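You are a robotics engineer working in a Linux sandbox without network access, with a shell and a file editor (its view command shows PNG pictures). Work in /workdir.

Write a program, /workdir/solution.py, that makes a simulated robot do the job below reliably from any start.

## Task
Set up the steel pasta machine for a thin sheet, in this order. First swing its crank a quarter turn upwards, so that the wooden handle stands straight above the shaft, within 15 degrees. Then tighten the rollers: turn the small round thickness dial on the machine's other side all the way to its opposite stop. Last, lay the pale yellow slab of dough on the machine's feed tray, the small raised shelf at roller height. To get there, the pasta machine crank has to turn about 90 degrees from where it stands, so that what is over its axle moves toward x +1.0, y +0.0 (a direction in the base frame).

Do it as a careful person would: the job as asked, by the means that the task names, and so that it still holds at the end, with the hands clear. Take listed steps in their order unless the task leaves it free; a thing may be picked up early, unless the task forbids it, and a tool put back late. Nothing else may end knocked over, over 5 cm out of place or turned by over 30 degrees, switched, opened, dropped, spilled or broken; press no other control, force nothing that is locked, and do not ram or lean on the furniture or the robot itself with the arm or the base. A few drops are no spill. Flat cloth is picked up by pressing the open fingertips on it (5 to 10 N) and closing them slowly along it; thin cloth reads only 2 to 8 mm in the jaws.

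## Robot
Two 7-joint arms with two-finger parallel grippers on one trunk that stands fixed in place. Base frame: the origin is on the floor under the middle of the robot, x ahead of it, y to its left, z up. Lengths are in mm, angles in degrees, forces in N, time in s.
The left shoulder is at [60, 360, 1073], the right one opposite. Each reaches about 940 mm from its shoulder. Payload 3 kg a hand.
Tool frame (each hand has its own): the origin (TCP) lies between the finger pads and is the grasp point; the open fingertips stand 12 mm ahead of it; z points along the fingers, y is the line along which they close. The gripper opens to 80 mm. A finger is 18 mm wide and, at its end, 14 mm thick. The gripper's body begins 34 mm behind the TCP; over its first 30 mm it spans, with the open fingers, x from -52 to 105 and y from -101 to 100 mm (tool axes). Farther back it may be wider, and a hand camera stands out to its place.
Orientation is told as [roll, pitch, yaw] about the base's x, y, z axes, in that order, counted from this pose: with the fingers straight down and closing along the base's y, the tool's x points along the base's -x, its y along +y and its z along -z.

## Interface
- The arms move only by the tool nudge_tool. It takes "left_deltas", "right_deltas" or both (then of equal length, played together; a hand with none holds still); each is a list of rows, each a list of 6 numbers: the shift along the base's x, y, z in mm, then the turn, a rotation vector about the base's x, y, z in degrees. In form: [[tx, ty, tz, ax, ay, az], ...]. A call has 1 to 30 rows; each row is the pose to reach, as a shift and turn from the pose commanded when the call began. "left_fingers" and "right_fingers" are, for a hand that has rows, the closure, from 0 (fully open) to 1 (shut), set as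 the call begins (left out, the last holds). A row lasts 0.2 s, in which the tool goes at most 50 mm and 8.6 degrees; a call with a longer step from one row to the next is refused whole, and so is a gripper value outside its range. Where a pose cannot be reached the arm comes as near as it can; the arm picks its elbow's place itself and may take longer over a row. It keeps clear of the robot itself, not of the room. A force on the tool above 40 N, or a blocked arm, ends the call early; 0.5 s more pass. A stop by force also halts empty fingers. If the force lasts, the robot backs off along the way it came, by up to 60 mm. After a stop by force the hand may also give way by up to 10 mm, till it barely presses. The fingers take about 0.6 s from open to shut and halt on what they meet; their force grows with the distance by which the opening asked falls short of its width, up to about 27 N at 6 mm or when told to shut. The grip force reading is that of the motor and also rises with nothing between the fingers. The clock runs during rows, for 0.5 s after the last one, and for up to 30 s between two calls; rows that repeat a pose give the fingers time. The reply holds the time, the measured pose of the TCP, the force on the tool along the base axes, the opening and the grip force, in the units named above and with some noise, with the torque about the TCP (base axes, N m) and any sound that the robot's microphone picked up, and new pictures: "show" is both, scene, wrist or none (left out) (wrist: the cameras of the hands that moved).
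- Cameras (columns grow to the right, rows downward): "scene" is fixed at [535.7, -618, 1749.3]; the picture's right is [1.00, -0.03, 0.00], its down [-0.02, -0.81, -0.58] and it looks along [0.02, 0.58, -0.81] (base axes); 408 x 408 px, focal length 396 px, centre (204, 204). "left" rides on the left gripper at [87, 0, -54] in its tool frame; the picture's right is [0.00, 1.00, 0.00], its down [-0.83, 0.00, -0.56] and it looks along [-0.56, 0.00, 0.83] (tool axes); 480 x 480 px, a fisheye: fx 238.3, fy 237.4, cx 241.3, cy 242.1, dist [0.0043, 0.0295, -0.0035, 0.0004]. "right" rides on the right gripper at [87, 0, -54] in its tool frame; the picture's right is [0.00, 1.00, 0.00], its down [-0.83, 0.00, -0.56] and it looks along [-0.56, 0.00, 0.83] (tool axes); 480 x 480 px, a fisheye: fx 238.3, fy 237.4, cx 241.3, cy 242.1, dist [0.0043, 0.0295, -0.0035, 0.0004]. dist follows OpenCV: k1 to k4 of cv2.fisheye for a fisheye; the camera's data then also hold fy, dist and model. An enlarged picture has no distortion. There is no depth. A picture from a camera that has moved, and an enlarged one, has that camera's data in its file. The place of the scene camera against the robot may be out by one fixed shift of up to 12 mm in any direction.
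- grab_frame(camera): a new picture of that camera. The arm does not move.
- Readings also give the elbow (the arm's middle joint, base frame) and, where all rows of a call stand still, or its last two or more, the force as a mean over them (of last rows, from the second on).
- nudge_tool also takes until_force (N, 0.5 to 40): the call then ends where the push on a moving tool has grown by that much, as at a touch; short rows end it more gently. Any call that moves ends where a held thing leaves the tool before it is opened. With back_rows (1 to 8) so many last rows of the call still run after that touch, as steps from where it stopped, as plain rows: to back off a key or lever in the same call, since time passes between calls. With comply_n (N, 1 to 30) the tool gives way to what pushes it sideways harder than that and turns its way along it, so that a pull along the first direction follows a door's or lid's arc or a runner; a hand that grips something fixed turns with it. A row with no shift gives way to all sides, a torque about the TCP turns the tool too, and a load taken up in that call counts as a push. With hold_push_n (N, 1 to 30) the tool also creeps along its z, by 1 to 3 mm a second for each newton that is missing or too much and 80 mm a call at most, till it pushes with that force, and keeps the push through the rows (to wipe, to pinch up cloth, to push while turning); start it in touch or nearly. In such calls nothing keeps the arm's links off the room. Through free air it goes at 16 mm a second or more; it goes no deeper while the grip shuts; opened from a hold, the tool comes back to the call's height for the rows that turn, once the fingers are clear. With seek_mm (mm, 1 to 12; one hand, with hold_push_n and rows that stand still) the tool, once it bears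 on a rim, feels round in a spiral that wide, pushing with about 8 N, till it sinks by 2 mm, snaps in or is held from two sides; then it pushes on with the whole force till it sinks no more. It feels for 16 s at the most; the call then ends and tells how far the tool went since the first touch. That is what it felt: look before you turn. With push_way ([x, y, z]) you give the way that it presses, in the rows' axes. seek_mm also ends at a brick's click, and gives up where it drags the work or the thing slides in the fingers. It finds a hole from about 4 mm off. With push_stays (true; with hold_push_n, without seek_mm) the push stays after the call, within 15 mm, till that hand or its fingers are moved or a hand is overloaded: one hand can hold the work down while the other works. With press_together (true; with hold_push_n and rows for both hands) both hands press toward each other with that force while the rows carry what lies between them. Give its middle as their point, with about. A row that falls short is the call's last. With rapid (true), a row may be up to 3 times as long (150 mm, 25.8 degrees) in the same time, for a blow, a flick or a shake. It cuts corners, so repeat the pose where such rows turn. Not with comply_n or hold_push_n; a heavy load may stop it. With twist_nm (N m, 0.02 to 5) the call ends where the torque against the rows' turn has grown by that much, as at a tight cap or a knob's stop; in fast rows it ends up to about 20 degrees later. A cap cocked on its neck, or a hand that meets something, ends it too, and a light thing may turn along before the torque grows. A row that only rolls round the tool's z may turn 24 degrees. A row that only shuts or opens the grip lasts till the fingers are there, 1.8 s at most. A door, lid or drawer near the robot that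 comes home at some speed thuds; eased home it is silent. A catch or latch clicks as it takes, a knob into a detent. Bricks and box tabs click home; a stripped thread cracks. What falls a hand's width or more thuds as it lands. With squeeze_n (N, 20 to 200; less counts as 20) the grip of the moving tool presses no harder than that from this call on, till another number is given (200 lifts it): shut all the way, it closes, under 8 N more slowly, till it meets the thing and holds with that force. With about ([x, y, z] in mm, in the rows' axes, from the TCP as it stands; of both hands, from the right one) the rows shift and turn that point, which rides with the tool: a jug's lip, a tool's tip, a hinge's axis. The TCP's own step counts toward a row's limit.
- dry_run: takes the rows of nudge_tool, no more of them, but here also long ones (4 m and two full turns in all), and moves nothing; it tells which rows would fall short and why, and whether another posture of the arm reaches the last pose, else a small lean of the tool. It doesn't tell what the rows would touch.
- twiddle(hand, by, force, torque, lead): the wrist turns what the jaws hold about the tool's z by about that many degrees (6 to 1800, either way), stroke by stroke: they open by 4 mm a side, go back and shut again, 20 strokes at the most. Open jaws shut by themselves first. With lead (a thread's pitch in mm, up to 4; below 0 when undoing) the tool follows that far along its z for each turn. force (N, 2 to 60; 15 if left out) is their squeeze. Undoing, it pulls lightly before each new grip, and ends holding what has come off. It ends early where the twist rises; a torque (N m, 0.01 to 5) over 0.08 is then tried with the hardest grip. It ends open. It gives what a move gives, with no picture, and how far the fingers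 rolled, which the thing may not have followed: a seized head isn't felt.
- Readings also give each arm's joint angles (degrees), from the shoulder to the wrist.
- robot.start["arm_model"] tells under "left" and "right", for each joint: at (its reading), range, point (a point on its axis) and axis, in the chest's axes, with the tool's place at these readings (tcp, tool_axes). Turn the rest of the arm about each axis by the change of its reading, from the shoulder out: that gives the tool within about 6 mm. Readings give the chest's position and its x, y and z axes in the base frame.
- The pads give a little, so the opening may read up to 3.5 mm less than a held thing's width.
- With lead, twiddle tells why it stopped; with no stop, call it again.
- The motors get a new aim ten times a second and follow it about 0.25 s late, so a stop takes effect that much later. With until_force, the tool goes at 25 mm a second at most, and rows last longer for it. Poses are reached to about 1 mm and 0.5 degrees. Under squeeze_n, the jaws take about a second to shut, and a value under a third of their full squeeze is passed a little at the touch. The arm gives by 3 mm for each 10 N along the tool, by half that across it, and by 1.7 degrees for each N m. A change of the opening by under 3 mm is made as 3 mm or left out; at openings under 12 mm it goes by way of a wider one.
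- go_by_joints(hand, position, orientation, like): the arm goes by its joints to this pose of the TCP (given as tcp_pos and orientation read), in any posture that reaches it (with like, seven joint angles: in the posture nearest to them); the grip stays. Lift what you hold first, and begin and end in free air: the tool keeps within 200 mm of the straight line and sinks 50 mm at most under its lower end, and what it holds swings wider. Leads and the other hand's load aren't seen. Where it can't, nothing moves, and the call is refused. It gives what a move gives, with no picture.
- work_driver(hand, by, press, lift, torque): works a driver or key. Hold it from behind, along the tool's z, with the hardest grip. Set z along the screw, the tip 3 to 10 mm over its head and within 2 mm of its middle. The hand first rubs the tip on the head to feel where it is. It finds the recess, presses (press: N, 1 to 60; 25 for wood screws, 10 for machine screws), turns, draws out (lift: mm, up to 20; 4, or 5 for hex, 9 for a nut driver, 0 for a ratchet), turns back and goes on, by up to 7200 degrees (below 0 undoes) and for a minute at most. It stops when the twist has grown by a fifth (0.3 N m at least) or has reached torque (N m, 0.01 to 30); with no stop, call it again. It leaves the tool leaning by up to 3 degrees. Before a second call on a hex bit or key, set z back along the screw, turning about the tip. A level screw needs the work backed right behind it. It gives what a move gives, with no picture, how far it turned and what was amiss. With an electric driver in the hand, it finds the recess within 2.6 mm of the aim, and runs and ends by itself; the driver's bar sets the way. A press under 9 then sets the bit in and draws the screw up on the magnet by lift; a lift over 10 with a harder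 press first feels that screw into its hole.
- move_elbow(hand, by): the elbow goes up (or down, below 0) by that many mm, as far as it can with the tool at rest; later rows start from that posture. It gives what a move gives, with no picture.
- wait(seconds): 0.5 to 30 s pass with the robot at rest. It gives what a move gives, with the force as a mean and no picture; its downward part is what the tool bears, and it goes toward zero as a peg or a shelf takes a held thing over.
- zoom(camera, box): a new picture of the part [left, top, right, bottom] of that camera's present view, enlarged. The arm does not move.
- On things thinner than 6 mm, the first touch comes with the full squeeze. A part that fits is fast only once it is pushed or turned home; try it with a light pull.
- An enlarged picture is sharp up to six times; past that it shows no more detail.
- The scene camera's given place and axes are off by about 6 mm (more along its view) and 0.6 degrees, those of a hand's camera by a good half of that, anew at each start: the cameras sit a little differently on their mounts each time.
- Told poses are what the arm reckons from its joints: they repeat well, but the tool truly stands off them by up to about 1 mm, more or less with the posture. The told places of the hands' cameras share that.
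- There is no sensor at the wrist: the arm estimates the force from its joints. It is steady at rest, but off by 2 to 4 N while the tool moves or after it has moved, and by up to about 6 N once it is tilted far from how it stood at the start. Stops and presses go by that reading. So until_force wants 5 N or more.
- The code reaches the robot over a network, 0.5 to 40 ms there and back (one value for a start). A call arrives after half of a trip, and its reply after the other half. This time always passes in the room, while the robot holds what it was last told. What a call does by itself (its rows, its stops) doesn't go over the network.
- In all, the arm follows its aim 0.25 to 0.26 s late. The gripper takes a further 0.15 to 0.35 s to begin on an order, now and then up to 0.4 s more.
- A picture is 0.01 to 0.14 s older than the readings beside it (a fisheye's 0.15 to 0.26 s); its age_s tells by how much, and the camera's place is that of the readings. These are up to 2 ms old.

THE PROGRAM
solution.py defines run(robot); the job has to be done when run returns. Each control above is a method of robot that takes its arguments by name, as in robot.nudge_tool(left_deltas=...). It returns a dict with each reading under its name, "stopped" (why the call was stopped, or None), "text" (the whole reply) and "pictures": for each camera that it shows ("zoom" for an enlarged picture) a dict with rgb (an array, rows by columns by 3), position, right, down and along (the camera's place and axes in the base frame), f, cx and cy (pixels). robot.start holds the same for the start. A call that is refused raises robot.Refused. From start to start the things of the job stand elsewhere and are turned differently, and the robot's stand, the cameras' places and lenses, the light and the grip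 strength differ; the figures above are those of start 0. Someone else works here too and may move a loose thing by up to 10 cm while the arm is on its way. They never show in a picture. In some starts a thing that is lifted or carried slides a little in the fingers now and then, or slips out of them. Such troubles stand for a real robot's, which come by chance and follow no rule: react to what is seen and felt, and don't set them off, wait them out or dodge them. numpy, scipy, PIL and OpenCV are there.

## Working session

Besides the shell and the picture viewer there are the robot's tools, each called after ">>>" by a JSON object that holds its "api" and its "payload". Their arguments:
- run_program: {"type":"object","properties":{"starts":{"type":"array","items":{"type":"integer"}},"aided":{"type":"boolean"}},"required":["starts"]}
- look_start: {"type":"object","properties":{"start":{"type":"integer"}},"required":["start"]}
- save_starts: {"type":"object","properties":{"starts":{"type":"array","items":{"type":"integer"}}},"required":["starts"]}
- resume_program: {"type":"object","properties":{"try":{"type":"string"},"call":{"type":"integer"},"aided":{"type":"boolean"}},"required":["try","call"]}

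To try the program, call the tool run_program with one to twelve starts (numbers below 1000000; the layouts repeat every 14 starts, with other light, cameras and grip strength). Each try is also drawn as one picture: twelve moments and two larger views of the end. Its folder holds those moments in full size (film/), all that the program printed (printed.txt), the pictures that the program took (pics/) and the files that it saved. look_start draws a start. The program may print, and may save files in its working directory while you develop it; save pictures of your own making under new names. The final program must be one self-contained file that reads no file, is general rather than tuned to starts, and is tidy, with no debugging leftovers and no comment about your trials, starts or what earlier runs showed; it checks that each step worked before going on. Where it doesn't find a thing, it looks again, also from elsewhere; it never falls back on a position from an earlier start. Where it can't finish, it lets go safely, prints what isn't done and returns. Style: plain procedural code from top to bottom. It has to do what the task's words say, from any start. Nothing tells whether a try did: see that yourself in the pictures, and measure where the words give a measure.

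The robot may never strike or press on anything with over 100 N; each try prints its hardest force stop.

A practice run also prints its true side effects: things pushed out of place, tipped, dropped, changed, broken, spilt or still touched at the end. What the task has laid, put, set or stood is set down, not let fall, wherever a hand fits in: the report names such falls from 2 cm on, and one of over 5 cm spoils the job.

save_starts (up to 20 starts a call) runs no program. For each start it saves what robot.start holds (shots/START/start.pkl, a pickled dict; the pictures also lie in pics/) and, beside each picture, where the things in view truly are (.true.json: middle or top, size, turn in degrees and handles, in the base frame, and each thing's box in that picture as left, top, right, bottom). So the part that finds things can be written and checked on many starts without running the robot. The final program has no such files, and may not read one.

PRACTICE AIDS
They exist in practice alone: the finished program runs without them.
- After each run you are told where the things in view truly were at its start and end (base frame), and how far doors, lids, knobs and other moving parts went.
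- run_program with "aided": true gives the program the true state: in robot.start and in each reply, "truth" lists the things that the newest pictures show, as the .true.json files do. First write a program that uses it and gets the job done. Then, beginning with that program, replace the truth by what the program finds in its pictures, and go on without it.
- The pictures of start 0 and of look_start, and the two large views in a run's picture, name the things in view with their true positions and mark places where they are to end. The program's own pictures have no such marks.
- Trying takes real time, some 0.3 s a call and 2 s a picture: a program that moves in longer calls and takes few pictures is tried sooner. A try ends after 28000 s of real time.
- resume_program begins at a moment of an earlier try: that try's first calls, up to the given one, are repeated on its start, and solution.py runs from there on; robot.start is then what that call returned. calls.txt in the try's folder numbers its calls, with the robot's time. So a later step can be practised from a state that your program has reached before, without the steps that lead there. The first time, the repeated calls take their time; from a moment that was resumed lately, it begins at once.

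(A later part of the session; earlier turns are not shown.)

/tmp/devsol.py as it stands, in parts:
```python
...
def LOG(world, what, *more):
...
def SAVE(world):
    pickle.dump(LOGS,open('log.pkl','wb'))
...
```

>>> {"api": "run_program", "payload": {"starts": [200,201,202,203,204,205,206,207,208,209,210,211]}}

```text
start 200: the program ran to its end; ended at 296 s after 169 calls; force stops 0; side effects: none; picture: runs/042_start200/film.png
truly, at the start (base frame, mm): pasta machine crank middle [662.0, 14.0, 980.0], turned to 90.0 degrees (shut 0.0, open 360.0); pasta machine thickness dial middle [707.0, 72.0, 980.0], turned to 180.0 degrees (shut 0.0, open 180.0); slab of pasta dough middle [630.0, -322.0, 899.0], turned 180.0 degrees; pasta machine feed tray top [742.0, 58.0, 1012.0], turned -90.0 degrees; plastic board middle [630.0, -322.0, 885.0], turned 180.0 degrees; radicchio leaf middle [630.0, 370.0, 892.0], turned -90.0 degrees; pasta machine middle [638.0, 58.0, 952.0], turned -90.0 degrees
truly, at the end (base frame, mm): pasta machine crank middle [683.0, 15.0, 1000.0], turned to 176.5 degrees (shut 0.0, open 360.0); pasta machine thickness dial middle [713.0, 73.0, 980.0], turned to -0.0 degrees (shut 0.0, open 180.0); slab of pasta dough middle [750.0, 60.0, 1020.0], turned 86.0 degrees; pasta machine feed tray top [745.0, 57.0, 1012.0], turned -91.0 degrees; radicchio leaf middle [630.0, 370.0, 892.0], turned -90.0 degrees; plastic board middle [630.0, -322.0, 885.0], turned -180.0 degrees
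truly, parts that move: pasta machine crank turns from 0 (shut) to 360 (open) degrees: 90 at the start, 89.6 to 176.6 on the way, 176.5 at the end; pasta machine thickness dial turns from 0 (shut) to 180 (open) degrees: 180 at the start, -0 to 180 on the way, -0 at the end; balcony door slides from 0 (shut) to 425 (open) mm: 0 at the start, 0 to 0 on the way, 0 at the end; baking chest crown caps drawer slides from 0 (shut) to 115 (open) mm: -0 at the start, -0 to -0 on the way, -0 at the end; salad spinner crank turns from 0 (shut) to 360 (open) degrees: 0 at the start, 0 to 0 on the way, 0 at the end; salad spinner lid turns from 0 (shut) to 100 (open) degrees: -0 at the start, -0 to -0 on the way, -0 at the end; salad spinner basket turns from 0 (shut) to 360 (open) degrees: 0 at the start, 0 to 0 on the way, 0 at the end; bench tool unit top drawer slides from 0 (shut) to 560 (open) mm: 0 at the start, 0 to 0 on the way, 0 at the end
Could not lay the dough on the tray this time: the dough is not in the fingers

start 201: the program ran to its end; ended at 303 s after 160 calls; force stops 0; side effects: none; picture: runs/042_start201/film.png
truly, at the start (base frame, mm): pasta machine crank middle [603.0, -410.0, 980.0], turned to 90.0 degrees (shut 0.0, open 360.0); pasta machine thickness dial middle [676.0, -401.0, 980.0], turned to 180.0 degrees (shut 0.0, open 180.0); slab of pasta dough middle [342.0, -625.0, 899.0], turned 135.0 degrees; pasta machine feed tray top [690.0, -436.0, 1012.0], turned -135.0 degrees; pasta machine middle [616.0, -362.0, 952.0], turned -135.0 degrees; jug of rice middle [636.0, -660.0, 930.0], turned 45.0 degrees; plastic board middle [342.0, -625.0, 885.0], turned 135.0 degrees
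truly, at the end (base frame, mm): pasta machine crank middle [618.0, -424.0, 1000.0], turned to 177.9 degrees (shut 0.0, open 360.0); pasta machine thickness dial middle [679.0, -404.0, 980.0], turned to -0.0 degrees (shut 0.0, open 180.0); slab of pasta dough middle [690.0, -448.0, 1020.0], turned -136.0 degrees; pasta machine feed tray top [692.0, -438.0, 1012.0], turned -136.0 degrees; balcony door middle [649.0, 521.0, 1107.0], slid to 0.0 (shut 0.0, open 425.0); pasta machine middle [619.0, -362.0, 952.0], turned -136.0 degrees
truly, parts that move: pasta machine crank turns from 0 (shut) to 360 (open) degrees: 90 at the start, 90 to 177.9 on the way, 177.9 at the end; pasta machine thickness dial turns from 0 (shut) to 180 (open) degrees: 180 at the start, -0 to 180 on the way, -0 at the end; balcony door slides from 0 (shut) to 425 (open) mm: 0 at the start, 0 to 0 on the way, 0 at the end; bench tool unit top drawer slides from 0 (shut) to 560 (open) mm: 0 at the start, 0 to 0 on the way, 0 at the end; salad spinner crank turns from 0 (shut) to 360 (open) degrees: 0 at the start, 0 to 0 on the way, 0 at the end; salad spinner lid turns from 0 (shut) to 100 (open) degrees: -0 at the start, -0 to -0 on the way, -0 at the end; salad spinner basket turns from 0 (shut) to 360 (open) degrees: 0 at the start, 0 to 0 on the way, 0 at the end; bench tool unit middle drawer slides from 0 (shut) to 560 (open) mm: 0 at the start, 0 to 0 on the way, 0 at the end

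start 202: the program ran to its end; ended at 432 s after 231 calls; force stops 0; side effects: none; picture: runs/042_start202/film.png
truly, at the start (base frame, mm): pasta machine crank middle [762.0, -14.0, 980.0], turned to 90.0 degrees (shut 0.0, open 360.0); pasta machine thickness dial middle [807.0, 44.0, 980.0], turned to 180.0 degrees (shut 0.0, open 180.0); slab of pasta dough middle [730.0, -350.0, 899.0], turned 180.0 degrees; pasta machine feed tray top [842.0, 30.0, 1012.0], turned -90.0 degrees; plastic board middle [730.0, -350.0, 885.0], turned 180.0 degrees; pasta machine middle [738.0, 30.0, 952.0], turned -90.0 degrees; jug of rice middle [962.0, -167.0, 930.0], turned 90.0 degrees; radicchio leaf middle [730.0, 370.0, 892.0], turned -90.0 degrees
truly, at the end (base frame, mm): pasta machine crank middle [783.0, -14.0, 1000.0], turned to 179.0 degrees (shut 0.0, open 360.0); pasta machine thickness dial middle [810.0, 45.0, 980.0], turned to -0.0 degrees (shut 0.0, open 180.0); slab of pasta dough middle [845.0, 30.0, 1020.0], turned 147.0 degrees; pasta machine feed tray top [843.0, 30.0, 1012.0], turned -90.0 degrees; balcony door middle [191.0, 627.0, 1107.0], slid to 0.0 (shut 0.0, open 425.0)
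truly, parts that move: pasta machine crank turns from 0 (shut) to 360 (open) degrees: 90 at the start, 90 to 179 on the way, 179 at the end; pasta machine thickness dial turns from 0 (shut) to 180 (open) degrees: 180 at the start, -0 to 180 on the way, -0 at the end; balcony door slides from 0 (shut) to 425 (open) mm: 0 at the start, 0 to 0 on the way, 0 at the end; salad spinner crank turns from 0 (shut) to 360 (open) degrees: 0 at the start, 0 to 0 on the way, 0 at the end; salad spinner lid turns from 0 (shut) to 100 (open) degrees: -0 at the start, -0 to -0 on the way, -0 at the end; salad spinner basket turns from 0 (shut) to 360 (open) degrees: 0 at the start, 0 to 0 on the way, 0 at the end; baking chest crown caps drawer slides from 0 (shut) to 115 (open) mm: -0 at the start, -0 to -0 on the way, -0 at the end; bench tool unit top drawer slides from 0 (shut) to 560 (open) mm: 0 at the start, 0 to 0 on the way, 0 at the end
Could not lay the dough on the tray this time: the dough is not in the fingers
Could not lay the dough on the tray this time: the dough is not in the fingers

start 203: the program ran to its end; ended at 293 s after 164 calls; force stops 0; side effects: none; picture: runs/042_start203/film.png
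truly, at the start (base frame, mm): pasta machine crank middle [444.0, 493.0, 980.0], turned to 90.0 degrees (shut 0.0, open 360.0); pasta machine thickness dial middle [435.0, 566.0, 980.0], turned to 180.0 degrees (shut 0.0, open 180.0); slab of pasta dough middle [659.0, 232.0, 899.0], turned -135.0 degrees; pasta machine feed tray top [469.0, 580.0, 1012.0], turned -45.0 degrees; pasta machine middle [396.0, 506.0, 952.0], turned -45.0 degrees; plastic board middle [659.0, 232.0, 885.0], turned -135.0 degrees; jug of rice middle [693.0, 526.0, 930.0], turned 135.0 degrees
truly, at the end (base frame, mm): pasta machine crank middle [457.0, 506.0, 1000.0], turned to 178.5 degrees (shut 0.0, open 360.0); pasta machine thickness dial middle [434.0, 566.0, 980.0], turned to -0.0 degrees (shut 0.0, open 180.0); slab of pasta dough middle [468.0, 580.0, 1020.0], turned -45.0 degrees; pasta machine feed tray top [467.0, 580.0, 1012.0], turned -44.0 degrees; pasta machine middle [395.0, 504.0, 952.0], turned -44.0 degrees
truly, parts that move: pasta machine crank turns from 0 (shut) to 360 (open) degrees: 90 at the start, 89.8 to 178.5 on the way, 178.5 at the end; pasta machine thickness dial turns from 0 (shut) to 180 (open) degrees: 180 at the start, -0 to 180 on the way, -0 at the end; bench tool unit top drawer slides from 0 (shut) to 560 (open) mm: 0 at the start, 0 to 0 on the way, 0 at the end; bench tool unit middle drawer slides from 0 (shut) to 560 (open) mm: 0 at the start, 0 to 0 on the way, 0 at the end

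start 204: the program ran to its end; ended at 251 s after 137 calls; force stops 0; side effects: none; picture: runs/042_start204/film.png
truly, at the start (base frame, mm): pasta machine crank middle [662.0, 256.0, 980.0], turned to 90.0 degrees (shut 0.0, open 360.0); pasta machine thickness dial middle [708.0, 314.0, 980.0], turned to 180.0 degrees (shut 0.0, open 180.0); slab of pasta dough middle [630.0, -80.0, 899.0], turned 180.0 degrees; pasta machine feed tray top [742.0, 300.0, 1012.0], turned -90.0 degrees; plastic board middle [630.0, -80.0, 885.0], turned 180.0 degrees; pasta machine middle [638.0, 300.0, 952.0], turned -90.0 degrees; radicchio leaf middle [630.0, 570.0, 892.0], turned -90.0 degrees; radicchio leaf middle [705.0, 526.0, 892.0], turned 30.0 degrees; salad plate middle [680.0, 570.0, 889.0], turned 180.0 degrees; jug of rice middle [862.0, 103.0, 930.0], turned 90.0 degrees; radicchio leaf middle [705.0, 613.0, 892.0], turned 150.0 degrees; weighing bowl middle [862.0, -90.0, 911.0], turned 180.0 degrees
truly, at the end (base frame, mm): pasta machine crank middle [682.0, 256.0, 1000.0], turned to 178.3 degrees (shut 0.0, open 360.0); pasta machine thickness dial middle [708.0, 315.0, 980.0], turned to -0.0 degrees (shut 0.0, open 180.0); slab of pasta dough middle [742.0, 301.0, 1020.0], turned 90.0 degrees; pasta machine feed tray top [741.0, 301.0, 1012.0], turned -89.0 degrees; pasta machine middle [637.0, 299.0, 952.0], turned -89.0 degrees
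truly, parts that move: pasta machine crank turns from 0 (shut) to 360 (open) degrees: 90 at the start, 89.7 to 178.3 on the way, 178.3 at the end; pasta machine thickness dial turns from 0 (shut) to 180 (open) degrees: 180 at the start, -0 to 180 on the way, -0 at the end; salad spinner crank turns from 0 (shut) to 360 (open) degrees: 0 at the start, 0 to 0 on the way, 0 at the end; salad spinner lid turns from 0 (shut) to 100 (open) degrees: -0 at the start, -0 to -0 on the way, -0 at the end; salad spinner basket turns from 0 (shut) to 360 (open) degrees: 0 at the start, 0 to 0 on the way, 0 at the end; bench tool unit top drawer slides from 0 (shut) to 560 (open) mm: 0 at the start, 0 to 0 on the way, 0 at the end

start 205: the program ran to its end; ended at 278 s after 144 calls; force stops 0; side effects: none; picture: runs/042_start205/film.png
truly, at the start (base frame, mm): pasta machine crank middle [759.0, 186.0, 980.0], turned to 90.0 degrees (shut 0.0, open 360.0); pasta machine thickness dial middle [804.0, 245.0, 980.0], turned to 180.0 degrees (shut 0.0, open 180.0); slab of pasta dough middle [727.0, -150.0, 899.0], turned 180.0 degrees; pasta machine feed tray top [839.0, 230.0, 1012.0], turned -90.0 degrees; pasta machine middle [735.0, 230.0, 952.0], turned -90.0 degrees; plastic board middle [727.0, -150.0, 885.0], turned -180.0 degrees; radicchio leaf middle [630.0, 620.0, 892.0], turned -90.0 degrees
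truly, at the end (base frame, mm): pasta machine crank middle [779.0, 187.0, 1000.0], turned to 178.7 degrees (shut 0.0, open 360.0); pasta machine thickness dial middle [807.0, 245.0, 980.0], turned to -0.0 degrees (shut 0.0, open 180.0); slab of pasta dough middle [840.0, 232.0, 1020.0], turned -124.0 degrees; pasta machine feed tray top [840.0, 231.0, 1012.0], turned -90.0 degrees
truly, parts that move: pasta machine crank turns from 0 (shut) to 360 (open) degrees: 90 at the start, 89.9 to 178.7 on the way, 178.7 at the end; pasta machine thickness dial turns from 0 (shut) to 180 (open) degrees: 180 at the start, -0 to 180 on the way, -0 at the end; bench tool unit top drawer slides from 0 (shut) to 560 (open) mm: 0 at the start, 0 to 0 on the way, 0 at the end; salad spinner crank turns from 0 (shut) to 360 (open) degrees: 0 at the start, 0 to 0 on the way, 0 at the end; salad spinner lid turns from 0 (shut) to 100 (open) degrees: -0 at the start, -0 to -0 on the way, -0 at the end; salad spinner basket turns from 0 (shut) to 360 (open) degrees: 0 at the start, 0 to 0 on the way, 0 at the end; kitchen scale tare button slides from 0 (shut) to 2 (open) mm: -0 at the start, -0 to -0 on the way, -0 at the end

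start 206: the program ran to its end; ended at 256 s after 137 calls; force stops 0; side effects: none; picture: runs/042_start206/film.png
truly, at the start (base frame, mm): pasta machine crank middle [662.0, 223.0, 980.0], turned to 90.0 degrees (shut 0.0, open 360.0); pasta machine thickness dial middle [708.0, 281.0, 980.0], turned to 180.0 degrees (shut 0.0, open 180.0); slab of pasta dough middle [630.0, -113.0, 899.0], turned 180.0 degrees; pasta machine feed tray top [742.0, 267.0, 1012.0], turned -90.0 degrees; plastic board middle [630.0, -113.0, 885.0], turned 180.0 degrees; pasta machine middle [638.0, 267.0, 952.0], turned -90.0 degrees
truly, at the end (base frame, mm): pasta machine crank middle [683.0, 224.0, 1000.0], turned to 177.9 degrees (shut 0.0, open 360.0); pasta machine thickness dial middle [712.0, 282.0, 980.0], turned to 0.0 degrees (shut 0.0, open 180.0); slab of pasta dough middle [750.0, 267.0, 1020.0], turned 87.0 degrees; pasta machine feed tray top [744.0, 267.0, 1012.0], turned -91.0 degrees; pasta machine middle [640.0, 268.0, 952.0], turned -91.0 degrees
truly, parts that move: pasta machine crank turns from 0 (shut) to 360 (open) degrees: 90 at the start, 90 to 177.9 on the way, 177.9 at the end; pasta machine thickness dial turns from 0 (shut) to 180 (open) degrees: 180 at the start, -0 to 180 on the way, 0 at the end; salad spinner crank turns from 0 (shut) to 360 (open) degrees: 0 at the start, 0 to 0 on the way, 0 at the end; salad spinner lid turns from 0 (shut) to 100 (open) degrees: -0 at the start, -0 to -0 on the way, -0 at the end; salad spinner basket turns from 0 (shut) to 360 (open) degrees: 0 at the start, 0 to 0 on the way, 0 at the end; bench tool unit top drawer slides from 0 (shut) to 560 (open) mm: 0 at the start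, 0 to 0 on the way, 0 at the end

start 207: the program ran to its end; ended at 240 s after 129 calls; force stops 0; side effects: none; picture: runs/042_start207/film.png
truly, at the start (base frame, mm): pasta machine crank middle [662.0, 27.0, 980.0], turned to 90.0 degrees (shut 0.0, open 360.0); pasta machine thickness dial middle [707.0, 85.0, 980.0], turned to 180.0 degrees (shut 0.0, open 180.0); slab of pasta dough middle [630.0, -309.0, 899.0], turned 180.0 degrees; pasta machine feed tray top [742.0, 71.0, 1012.0], turned -90.0 degrees; baking chest crown caps drawer middle [739.0, 647.0, 1318.0], slid to -0.0 (shut 0.0, open 115.0); pasta machine middle [638.0, 71.0, 952.0], turned -90.0 degrees; radicchio leaf middle [705.0, 476.0, 892.0], turned 30.0 degrees; plastic board middle [630.0, -309.0, 885.0], turned 180.0 degrees
truly, at the end (base frame, mm): pasta machine crank middle [685.0, 28.0, 1000.0], turned to 178.2 degrees (shut 0.0, open 360.0); pasta machine thickness dial middle [714.0, 86.0, 980.0], turned to -0.0 degrees (shut 0.0, open 180.0); slab of pasta dough middle [751.0, 68.0, 1020.0], turned -140.0 degrees; pasta machine feed tray top [746.0, 70.0, 1012.0], turned -92.0 degrees; plastic board middle [630.0, -309.0, 885.0], turned 180.0 degrees
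truly, parts that move: pasta machine crank turns from 0 (shut) to 360 (open) degrees: 90 at the start, 89.7 to 178.2 on the way, 178.2 at the end; pasta machine thickness dial turns from 0 (shut) to 180 (open) degrees: 180 at the start, -0 to 180 on the way, -0 at the end; baking chest crown caps drawer slides from 0 (shut) to 115 (open) mm: -0 at the start, -0 to -0 on the way, -0 at the end; bench tool unit top drawer slides from 0 (shut) to 560 (open) mm: 0 at the start, 0 to 0 on the way, 0 at the end; salad spinner crank turns from 0 (shut) to 360 (open) degrees: 0 at the start, 0 to 0 on the way, 0 at the end; salad spinner lid turns from 0 (shut) to 100 (open) degrees: -0 at the start, -0 to -0 on the way, -0 at the end; bench tool unit middle drawer slides from 0 (shut) to 560 (open) mm: 0 at the start, 0 to 0 on the way, 0 at the end

start 208: the program ran to its end; ended at 263 s after 139 calls; force stops 0; side effects: none; picture: runs/042_start208/film.png
truly, at the start (base frame, mm): pasta machine crank middle [662.0, 115.0, 980.0], turned to 90.0 degrees (shut 0.0, open 360.0); pasta machine thickness dial middle [708.0, 173.0, 980.0], turned to 180.0 degrees (shut 0.0, open 180.0); slab of pasta dough middle [630.0, -221.0, 899.0], turned 180.0 degrees; pasta machine feed tray top [742.0, 159.0, 1012.0], turned -90.0 degrees; baking chest corks drawer middle [617.0, 647.0, 1318.0], slid to 0.0 (shut 0.0, open 115.0); plastic board middle [630.0, -221.0, 885.0], turned 180.0 degrees; pasta machine middle [638.0, 159.0, 952.0], turned -90.0 degrees; jug of rice middle [862.0, -38.0, 930.0], turned 90.0 degrees; radicchio leaf middle [630.0, 520.0, 892.0], turned -90.0 degrees; radicchio leaf middle [705.0, 476.0, 892.0], turned 30.0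 degrees; salad plate middle [680.0, 520.0, 889.0], turned 180.0 degrees; weighing bowl middle [862.0, -231.0, 911.0], turned 180.0 degrees
truly, at the end (base frame, mm): pasta machine crank middle [681.0, 116.0, 1000.0], turned to 174.7 degrees (shut 0.0, open 360.0); pasta machine thickness dial middle [712.0, 173.0, 980.0], turned to -0.0 degrees (shut 0.0, open 180.0); slab of pasta dough middle [749.0, 158.0, 1020.0], turned -95.0 degrees; pasta machine feed tray top [744.0, 158.0, 1012.0], turned -91.0 degrees
truly, parts that move: pasta machine crank turns from 0 (shut) to 360 (open) degrees: 90 at the start, 89.7 to 174.8 on the way, 174.7 at the end; pasta machine thickness dial turns from 0 (shut) to 180 (open) degrees: 180 at the start, -0 to 180 on the way, -0 at the end; baking chest corks drawer slides from 0 (shut) to 115 (open) mm: 0 at the start, 0 to 0 on the way, 0 at the end; bench tool unit top drawer slides from 0 (shut) to 560 (open) mm: 0 at the start, 0 to 0 on the way, 0 at the end; salad spinner crank turns from 0 (shut) to 360 (open) degrees: 0 at the start, 0 to 0 on the way, 0 at the end; salad spinner lid turns from 0 (shut) to 100 (open) degrees: -0 at the start, -0 to -0 on the way, -0 at the end; salad spinner basket turns from 0 (shut) to 360 (open) degrees: 0 at the start, 0 to 0 on the way, 0 at the end; baking chest crown caps drawer slides from 0 (shut) to 115 (open) mm: -0 at the start, -0 to -0 on the way, -0 at the end

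start 209: the program ran to its end; ended at 261 s after 137 calls; force stops 0; side effects: none; picture: runs/042_start209/film.png
truly, at the start (base frame, mm): pasta machine crank middle [662.0, 121.0, 980.0], turned to 90.0 degrees (shut 0.0, open 360.0); pasta machine thickness dial middle [708.0, 179.0, 980.0], turned to 180.0 degrees (shut 0.0, open 180.0); slab of pasta dough middle [630.0, -215.0, 899.0], turned 180.0 degrees; pasta machine feed tray top [742.0, 165.0, 1012.0], turned -90.0 degrees; radicchio leaf middle [630.0, 520.0, 892.0], turned -90.0 degrees; radicchio leaf middle [705.0, 476.0, 892.0], turned 30.0 degrees; salad plate middle [680.0, 520.0, 889.0], turned 180.0 degrees; plastic board middle [630.0, -215.0, 885.0], turned 180.0 degrees; radicchio leaf middle [705.0, 563.0, 892.0], turned 150.0 degrees; pasta machine middle [638.0, 165.0, 952.0], turned -90.0 degrees
truly, at the end (base frame, mm): pasta machine crank middle [681.0, 121.0, 1000.0], turned to 176.8 degrees (shut 0.0, open 360.0); pasta machine thickness dial middle [709.0, 179.0, 980.0], turned to -0.0 degrees (shut 0.0, open 180.0); slab of pasta dough middle [746.0, 169.0, 1020.0], turned -99.0 degrees; pasta machine feed tray top [742.0, 165.0, 1012.0], turned -90.0 degrees
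truly, parts that move: pasta machine crank turns from 0 (shut) to 360 (open) degrees: 90 at the start, 89.8 to 176.8 on the way, 176.8 at the end; pasta machine thickness dial turns from 0 (shut) to 180 (open) degrees: 180 at the start, -0 to 180 on the way, -0 at the end; bench tool unit top drawer slides from 0 (shut) to 560 (open) mm: 0 at the start, 0 to 0 on the way, 0 at the end; salad spinner crank turns from 0 (shut) to 360 (open) degrees: 0 at the start, 0 to 0 on the way, 0 at the end; salad spinner lid turns from 0 (shut) to 100 (open) degrees: -0 at the start, -0 to -0 on the way, -0 at the end; salad spinner basket turns from 0 (shut) to 360 (open) degrees: 0 at the start, 0 to 0 on the way, 0 at the end; baking chest crown caps drawer slides from 0 (shut) to 115 (open) mm: -0 at the start, -0 to -0 on the way, -0 at the end; bench tool unit middle drawer slides from 0 (shut) to 560 (open) mm: 0 at the start, 0 to 0 on the way, 0 at the end

start 210: the program ran to its end; ended at 257 s after 136 calls; force stops 0; side effects: none; picture: runs/042_start210/film.png
truly, at the start (base frame, mm): pasta machine crank middle [717.0, -64.0, 980.0], turned to 90.0 degrees (shut 0.0, open 360.0); pasta machine thickness dial middle [762.0, -6.0, 980.0], turned to 180.0 degrees (shut 0.0, open 180.0); slab of pasta dough middle [685.0, -400.0, 899.0], turned 180.0 degrees; pasta machine feed tray top [797.0, -20.0, 1012.0], turned -90.0 degrees; radicchio leaf middle [630.0, 370.0, 892.0], turned -90.0 degrees; radicchio leaf middle [705.0, 326.0, 892.0], turned 30.0 degrees; pasta machine middle [692.0, -20.0, 952.0], turned -90.0 degrees; plastic board middle [685.0, -400.0, 885.0], turned 180.0 degrees; salad plate middle [680.0, 370.0, 889.0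], turned 180.0 degrees; radicchio leaf middle [705.0, 413.0, 892.0], turned 150.0 degrees
truly, at the end (base frame, mm): pasta machine crank middle [737.0, -63.0, 1000.0], turned to 177.9 degrees (shut 0.0, open 360.0); pasta machine thickness dial middle [765.0, -5.0, 980.0], turned to -0.0 degrees (shut 0.0, open 180.0); slab of pasta dough middle [799.0, -21.0, 1020.0], turned -133.0 degrees; pasta machine feed tray top [798.0, -20.0, 1012.0], turned -90.0 degrees; radicchio leaf middle [630.0, 370.0, 892.0], turned -90.0 degrees
truly, parts that move: pasta machine crank turns from 0 (shut) to 360 (open) degrees: 90 at the start, 90 to 177.9 on the way, 177.9 at the end; pasta machine thickness dial turns from 0 (shut) to 180 (open) degrees: 180 at the start, -0 to 180 on the way, -0 at the end; baking chest crown caps drawer slides from 0 (shut) to 115 (open) mm: 0 at the start, 0 to 0 on the way, 0 at the end; bench tool unit top drawer slides from 0 (shut) to 560 (open) mm: 0 at the start, 0 to 0 on the way, 0 at the end; salad spinner crank turns from 0 (shut) to 360 (open) degrees: 0 at the start, 0 to 0 on the way, 0 at the end; salad spinner lid turns from 0 (shut) to 100 (open) degrees: -0 at the start, -0 to -0 on the way, -0 at the end; salad spinner basket turns from 0 (shut) to 360 (open) degrees: 0 at the start, 0 to 0 on the way, 0 at the end; balcony door slides from 0 (shut) to 425 (open) mm: 0 at the start, 0 to 0 on the way, 0 at the end

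start 211: the program ran to its end; ended at 251 s after 136 calls; force stops 0; side effects: none; picture: runs/042_start211/film.png
truly, at the start (base frame, mm): pasta machine crank middle [662.0, 313.0, 980.0], turned to 90.0 degrees (shut 0.0, open 360.0); pasta machine thickness dial middle [707.0, 372.0, 980.0], turned to 180.0 degrees (shut 0.0, open 180.0); slab of pasta dough middle [630.0, -23.0, 899.0], turned 180.0 degrees; pasta machine feed tray top [742.0, 357.0, 1012.0], turned -90.0 degrees; baking chest corks drawer middle [617.0, 748.0, 1318.0], slid to 0.0 (shut 0.0, open 115.0); plastic board middle [630.0, -23.0, 885.0], turned -180.0 degrees; pasta machine middle [638.0, 357.0, 952.0], turned -90.0 degrees; radicchio leaf middle [630.0, 620.0, 892.0], turned -90.0 degrees
truly, at the end (base frame, mm): pasta machine crank middle [683.0, 314.0, 1000.0], turned to 179.6 degrees (shut 0.0, open 360.0); pasta machine thickness dial middle [710.0, 372.0, 980.0], turned to -0.0 degrees (shut 0.0, open 180.0); slab of pasta dough middle [747.0, 355.0, 1020.0], turned -91.0 degrees; pasta machine feed tray top [743.0, 357.0, 1012.0], turned -90.0 degrees; pasta machine middle [639.0, 357.0, 952.0], turned -90.0 degrees
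truly, parts that move: pasta machine crank turns from 0 (shut) to 360 (open) degrees: 90 at the start, 90 to 179.6 on the way, 179.6 at the end; pasta machine thickness dial turns from 0 (shut) to 180 (open) degrees: 180 at the start, -0 to 180 on the way, -0 at the end; baking chest corks drawer slides from 0 (shut) to 115 (open) mm: 0 at the start, 0 to 0 on the way, 0 at the end; salad spinner crank turns from 0 (shut) to 360 (open) degrees: 0 at the start, 0 to 0 on the way, 0 at the end; salad spinner lid turns from 0 (shut) to 100 (open) degrees: -0 at the start, -0 to -0 on the way, -0 at the end; salad spinner basket turns from 0 (shut) to 360 (open) degrees: 0 at the start, 0 to 0 on the way, 0 at the end; bench tool unit top drawer slides from 0 (shut) to 560 (open) mm: 0 at the start, 0 to 0 on the way, 0 at the end
```

View /workdir/runs/042_start202/film.png

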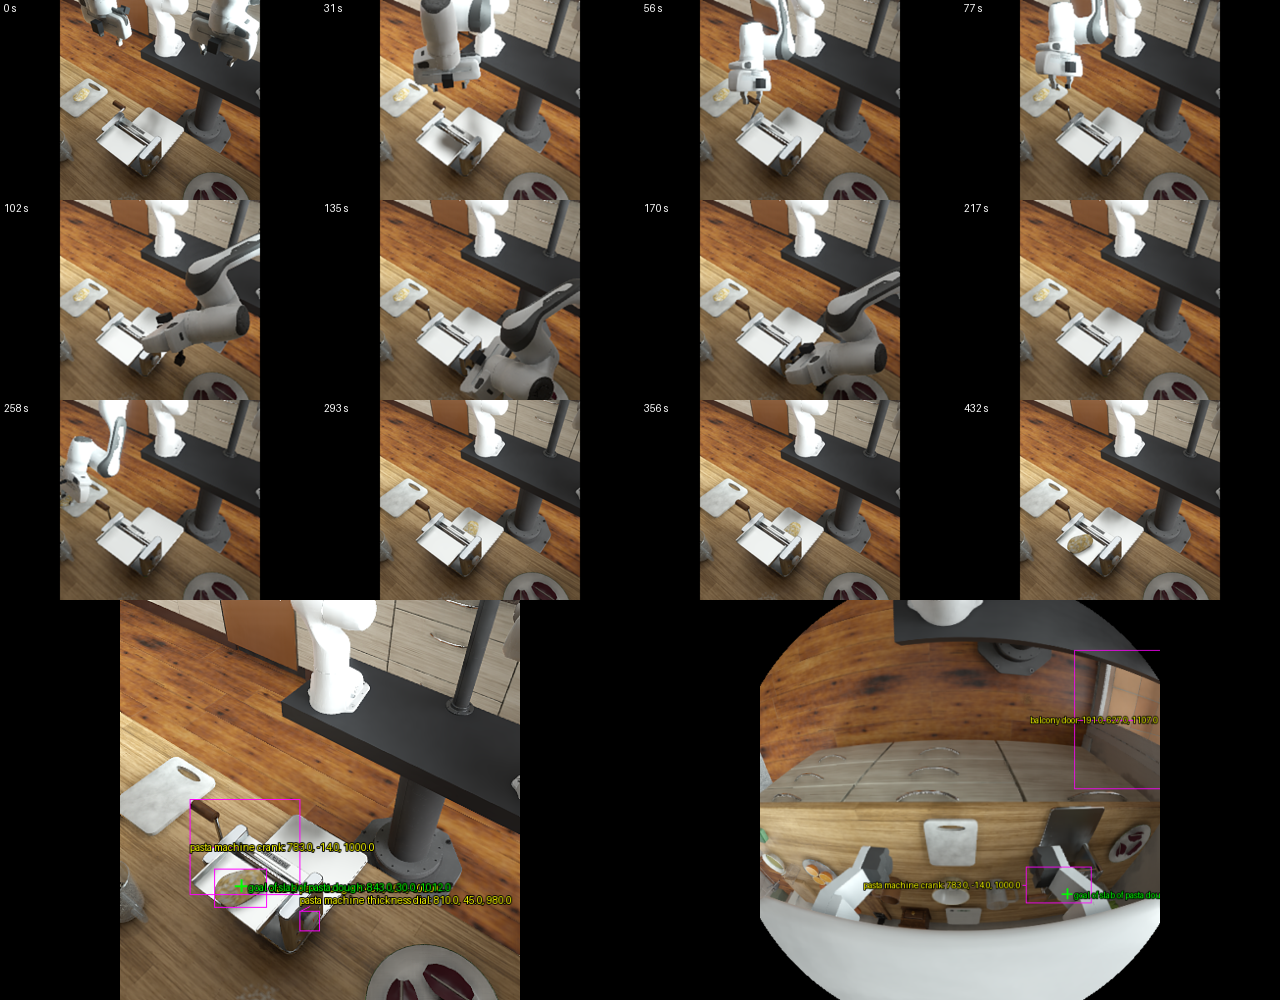

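>>> {"api": "run_program", "payload": {"starts": [212,213,314,328,415,527]}}

```text
start 212: the program ran to its end; ended at 259 s after 137 calls; force stops 0; side effects: none; picture: runs/043_start212/film.png
truly, at the start (base frame, mm): pasta machine crank middle [712.0, 177.0, 980.0], turned to 90.0 degrees (shut 0.0, open 360.0); pasta machine thickness dial middle [758.0, 235.0, 980.0], turned to 180.0 degrees (shut 0.0, open 180.0); slab of pasta dough middle [680.0, -159.0, 899.0], turned 180.0 degrees; pasta machine feed tray top [792.0, 221.0, 1012.0], turned -90.0 degrees; plastic board middle [680.0, -159.0, 885.0], turned 180.0 degrees; pasta machine middle [688.0, 221.0, 952.0], turned -90.0 degrees
truly, at the end (base frame, mm): pasta machine crank middle [733.0, 178.0, 1000.0], turned to 178.7 degrees (shut 0.0, open 360.0); pasta machine thickness dial middle [760.0, 236.0, 980.0], turned to -0.0 degrees (shut 0.0, open 180.0); slab of pasta dough middle [796.0, 221.0, 1020.0], turned -106.0 degrees; pasta machine feed tray top [793.0, 222.0, 1012.0], turned -90.0 degrees
truly, parts that move: pasta machine crank turns from 0 (shut) to 360 (open) degrees: 90 at the start, 90 to 178.7 on the way, 178.7 at the end; pasta machine thickness dial turns from 0 (shut) to 180 (open) degrees: 180 at the start, -0 to 180 on the way, -0 at the end; salad spinner crank turns from 0 (shut) to 360 (open) degrees: 0 at the start, 0 to 0 on the way, 0 at the end; salad spinner lid turns from 0 (shut) to 100 (open) degrees: -0 at the start, -0 to -0 on the way, -0 at the end; salad spinner basket turns from 0 (shut) to 360 (open) degrees: 0 at the start, 0 to 0 on the way, 0 at the end; bench tool unit top drawer slides from 0 (shut) to 560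 (open) mm: 0 at the start, 0 to 0 on the way, 0 at the end

start 213: the program ran to its end; ended at 258 s after 137 calls; force stops 0; side effects: none; picture: runs/043_start213/film.png
truly, at the start (base frame, mm): pasta machine crank middle [662.0, 96.0, 980.0], turned to 90.0 degrees (shut 0.0, open 360.0); pasta machine thickness dial middle [707.0, 155.0, 980.0], turned to 180.0 degrees (shut 0.0, open 180.0); slab of pasta dough middle [630.0, -240.0, 899.0], turned 180.0 degrees; pasta machine feed tray top [742.0, 140.0, 1012.0], turned -90.0 degrees; plastic board middle [630.0, -240.0, 885.0], turned -180.0 degrees; jug of rice middle [862.0, -57.0, 930.0], turned 90.0 degrees; pasta machine middle [638.0, 140.0, 952.0], turned -90.0 degrees
truly, at the end (base frame, mm): pasta machine crank middle [682.0, 97.0, 1000.0], turned to 177.9 degrees (shut 0.0, open 360.0); pasta machine thickness dial middle [711.0, 155.0, 980.0], turned to -0.0 degrees (shut 0.0, open 180.0); slab of pasta dough middle [747.0, 142.0, 1020.0], turned -123.0 degrees; pasta machine feed tray top [744.0, 140.0, 1012.0], turned -91.0 degrees; plastic board middle [630.0, -240.0, 885.0], turned 180.0 degrees
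truly, parts that move: pasta machine crank turns from 0 (shut) to 360 (open) degrees: 90 at the start, 89.7 to 177.9 on the way, 177.9 at the end; pasta machine thickness dial turns from 0 (shut) to 180 (open) degrees: 180 at the start, -0 to 180 on the way, -0 at the end; bench tool unit top drawer slides from 0 (shut) to 560 (open) mm: 0 at the start, 0 to 0 on the way, 0 at the end; salad spinner crank turns from 0 (shut) to 360 (open) degrees: 0 at the start, 0 to 0 on the way, 0 at the end; salad spinner lid turns from 0 (shut) to 100 (open) degrees: -0 at the start, -0 to -0 on the way, -0 at the end; salad spinner basket turns from 0 (shut) to 360 (open) degrees: 0 at the start, 0 to 0 on the way, 0 at the end; bench tool unit middle drawer slides from 0 (shut) to 560 (open) mm: 0 at the start, 0 to 0 on the way, 0 at the end

start 314: the program ran to its end; ended at 318 s after 168 calls; force stops 0; side effects: none; picture: runs/043_start314/film.png
truly, at the start (base frame, mm): pasta machine crank middle [762.0, -14.0, 980.0], turned to 90.0 degrees (shut 0.0, open 360.0); pasta machine thickness dial middle [807.0, 44.0, 980.0], turned to 180.0 degrees (shut 0.0, open 180.0); slab of pasta dough middle [730.0, -350.0, 899.0], turned 180.0 degrees; pasta machine feed tray top [842.0, 30.0, 1012.0], turned -90.0 degrees; radicchio leaf middle [730.0, 370.0, 892.0], turned -90.0 degrees; plastic board middle [730.0, -350.0, 885.0], turned 180.0 degrees; salad plate middle [780.0, 370.0, 889.0], turned 180.0 degrees; radicchio leaf middle [805.0, 326.0, 892.0], turned 30.0 degrees; radicchio leaf middle [805.0, 413.0, 892.0], turned 150.0 degrees; pasta machine middle [738.0, 30.0, 952.0], turned -90.0 degrees
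truly, at the end (base frame, mm): pasta machine crank middle [784.0, -12.0, 1000.0], turned to 178.7 degrees (shut 0.0, open 360.0); pasta machine thickness dial middle [813.0, 45.0, 980.0], turned to -0.0 degrees (shut 0.0, open 180.0); slab of pasta dough middle [848.0, 28.0, 1020.0], turned -149.0 degrees; pasta machine feed tray top [846.0, 30.0, 1012.0], turned -91.0 degrees; balcony door middle [191.0, 627.0, 1107.0], slid to 0.0 (shut 0.0, open 425.0)
truly, parts that move: pasta machine crank turns from 0 (shut) to 360 (open) degrees: 90 at the start, 90 to 178.7 on the way, 178.7 at the end; pasta machine thickness dial turns from 0 (shut) to 180 (open) degrees: 180 at the start, -0 to 180 on the way, -0 at the end; balcony door slides from 0 (shut) to 425 (open) mm: 0 at the start, 0 to 0 on the way, 0 at the end; baking chest corks drawer slides from 0 (shut) to 115 (open) mm: 0 at the start, 0 to 0 on the way, 0 at the end; salad spinner crank turns from 0 (shut) to 360 (open) degrees: 0 at the start, 0 to 0 on the way, 0 at the end; salad spinner lid turns from 0 (shut) to 100 (open) degrees: -0 at the start, -0 to -0 on the way, -0 at the end; salad spinner basket turns from 0 (shut) to 360 (open) degrees: 0 at the start, 0 to 0 on the way, 0 at the end; baking chest crown caps drawer slides from 0 (shut) to 115 (open) mm: -0 at the start, -0 to -0 on the way, -0 at the end

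start 328: the program ran to its end; ended at 280 s after 144 calls; force stops 0; side effects: none; picture: runs/043_start328/film.png
truly, at the start (base frame, mm): pasta machine crank middle [762.0, -14.0, 980.0], turned to 90.0 degrees (shut 0.0, open 360.0); pasta machine thickness dial middle [807.0, 44.0, 980.0], turned to 180.0 degrees (shut 0.0, open 180.0); slab of pasta dough middle [730.0, -350.0, 899.0], turned 180.0 degrees; pasta machine feed tray top [842.0, 30.0, 1012.0], turned -90.0 degrees; plastic board middle [730.0, -350.0, 885.0], turned 180.0 degrees; radicchio leaf middle [730.0, 370.0, 892.0], turned -90.0 degrees
truly, at the end (base frame, mm): pasta machine crank middle [786.0, -12.0, 1000.0], turned to 178.4 degrees (shut 0.0, open 360.0); pasta machine thickness dial middle [816.0, 45.0, 980.0], turned to -0.0 degrees (shut 0.0, open 180.0); slab of pasta dough middle [854.0, 30.0, 1020.0], turned -146.0 degrees; pasta machine feed tray top [849.0, 29.0, 1012.0], turned -93.0 degrees; balcony door middle [191.0, 627.0, 1107.0], slid to 0.0 (shut 0.0, open 425.0)
truly, parts that move: pasta machine crank turns from 0 (shut) to 360 (open) degrees: 90 at the start, 90 to 178.4 on the way, 178.4 at the end; pasta machine thickness dial turns from 0 (shut) to 180 (open) degrees: 180 at the start, 0 to 180 on the way, -0 at the end; balcony door slides from 0 (shut) to 425 (open) mm: 0 at the start, 0 to 0 on the way, 0 at the end; baking chest corks drawer slides from 0 (shut) to 115 (open) mm: 0 at the start, 0 to 0 on the way, 0 at the end; salad spinner crank turns from 0 (shut) to 360 (open) degrees: 0 at the start, 0 to 0 on the way, 0 at the end; salad spinner lid turns from 0 (shut) to 100 (open) degrees: -0 at the start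, -0 to -0 on the way, -0 at the end; salad spinner basket turns from 0 (shut) to 360 (open) degrees: 0 at the start, 0 to 0 on the way, 0 at the end; baking chest crown caps drawer slides from 0 (shut) to 115 (open) mm: -0 at the start, -0 to -0 on the way, -0 at the end

start 415: the program ran to its end; ended at 297 s after 155 calls; force stops 0; side effects: none; picture: runs/043_start415/film.png
truly, at the start (base frame, mm): pasta machine crank middle [759.0, 186.0, 980.0], turned to 90.0 degrees (shut 0.0, open 360.0); pasta machine thickness dial middle [805.0, 244.0, 980.0], turned to 180.0 degrees (shut 0.0, open 180.0); slab of pasta dough middle [727.0, -150.0, 899.0], turned 180.0 degrees; pasta machine feed tray top [839.0, 230.0, 1012.0], turned -90.0 degrees; pasta machine middle [735.0, 230.0, 952.0], turned -90.0 degrees; radicchio leaf middle [630.0, 620.0, 892.0], turned -90.0 degrees; radicchio leaf middle [705.0, 576.0, 892.0], turned 30.0 degrees
truly, at the end (base frame, mm): pasta machine crank middle [782.0, 188.0, 1000.0], turned to 178.9 degrees (shut 0.0, open 360.0); pasta machine thickness dial middle [811.0, 246.0, 980.0], turned to -0.0 degrees (shut 0.0, open 180.0); slab of pasta dough middle [849.0, 226.0, 1020.0], turned -127.0 degrees; pasta machine feed tray top [844.0, 230.0, 1012.0], turned -92.0 degrees
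truly, parts that move: pasta machine crank turns from 0 (shut) to 360 (open) degrees: 90 at the start, 90 to 178.9 on the way, 178.9 at the end; pasta machine thickness dial turns from 0 (shut) to 180 (open) degrees: 180 at the start, -0 to 180 on the way, -0 at the end; bench tool unit top drawer slides from 0 (shut) to 560 (open) mm: 0 at the start, 0 to 0 on the way, 0 at the end; salad spinner crank turns from 0 (shut) to 360 (open) degrees: 0 at the start, 0 to 0 on the way, 0 at the end; salad spinner lid turns from 0 (shut) to 100 (open) degrees: -0 at the start, -0 to -0 on the way, -0 at the end; salad spinner basket turns from 0 (shut) to 360 (open) degrees: 0 at the start, 0 to 0 on the way, 0 at the end; kitchen scale tare button slides from 0 (shut) to 2 (open) mm: -0 at the start, -0 to -0 on the way, -0 at the end; coffee mill drawer slides from 0 (shut) to 82 (open) mm: 0 at the start, 0 to 0 on the way, 0 at the end

start 527: the program ran to its end; ended at 281 s after 152 calls; force stops 0; side effects: none; picture: runs/043_start527/film.png
truly, at the start (base frame, mm): pasta machine crank middle [759.0, 186.0, 980.0], turned to 90.0 degrees (shut 0.0, open 360.0); pasta machine thickness dial middle [805.0, 244.0, 980.0], turned to 180.0 degrees (shut 0.0, open 180.0); slab of pasta dough middle [727.0, -150.0, 899.0], turned 180.0 degrees; pasta machine feed tray top [839.0, 230.0, 1012.0], turned -90.0 degrees; pasta machine middle [735.0, 230.0, 952.0], turned -90.0 degrees; plastic board middle [727.0, -150.0, 885.0], turned 180.0 degrees; radicchio leaf middle [705.0, 576.0, 892.0], turned 30.0 degrees; radicchio leaf middle [630.0, 620.0, 892.0], turned -90.0 degrees
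truly, at the end (base frame, mm): pasta machine crank middle [780.0, 186.0, 1000.0], turned to 177.6 degrees (shut 0.0, open 360.0); pasta machine thickness dial middle [807.0, 245.0, 980.0], turned to -0.0 degrees (shut 0.0, open 180.0); slab of pasta dough middle [842.0, 227.0, 1020.0], turned -123.0 degrees; pasta machine feed tray top [840.0, 231.0, 1012.0], turned -89.0 degrees
truly, parts that move: pasta machine crank turns from 0 (shut) to 360 (open) degrees: 90 at the start, 90 to 177.6 on the way, 177.6 at the end; pasta machine thickness dial turns from 0 (shut) to 180 (open) degrees: 180 at the start, -0 to 180 on the way, -0 at the end; bench tool unit top drawer slides from 0 (shut) to 560 (open) mm: 0 at the start, 0 to 0 on the way, 0 at the end; kitchen scale tare button slides from 0 (shut) to 2 (open) mm: -0 at the start, -0 to -0 on the way, -0 at the end; salad spinner crank turns from 0 (shut) to 360 (open) degrees: 0 at the start, 0 to 0 on the way, 0 at the end; salad spinner lid turns from 0 (shut) to 100 (open) degrees: -0 at the start, -0 to -0 on the way, -0 at the end; salad spinner basket turns from 0 (shut) to 360 (open) degrees: 0 at the start, 0 to 0 on the way, 0 at the end
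```

```bash
cd /workdir; grep -c "DBG\|LOG(\|SAVE(\|FAULTS\|truth" solution.py; python3 -c "import solution; print(solution.run)"; cp solution.py /tmp/final2.py; cat runs/04[23]_*/printed.txt | sort | uniq -c
```

```text
0
<function run at 0x7f86fd0a6480>
      3 Could not lay the dough on the tray this time: the dough is not in the fingers
```

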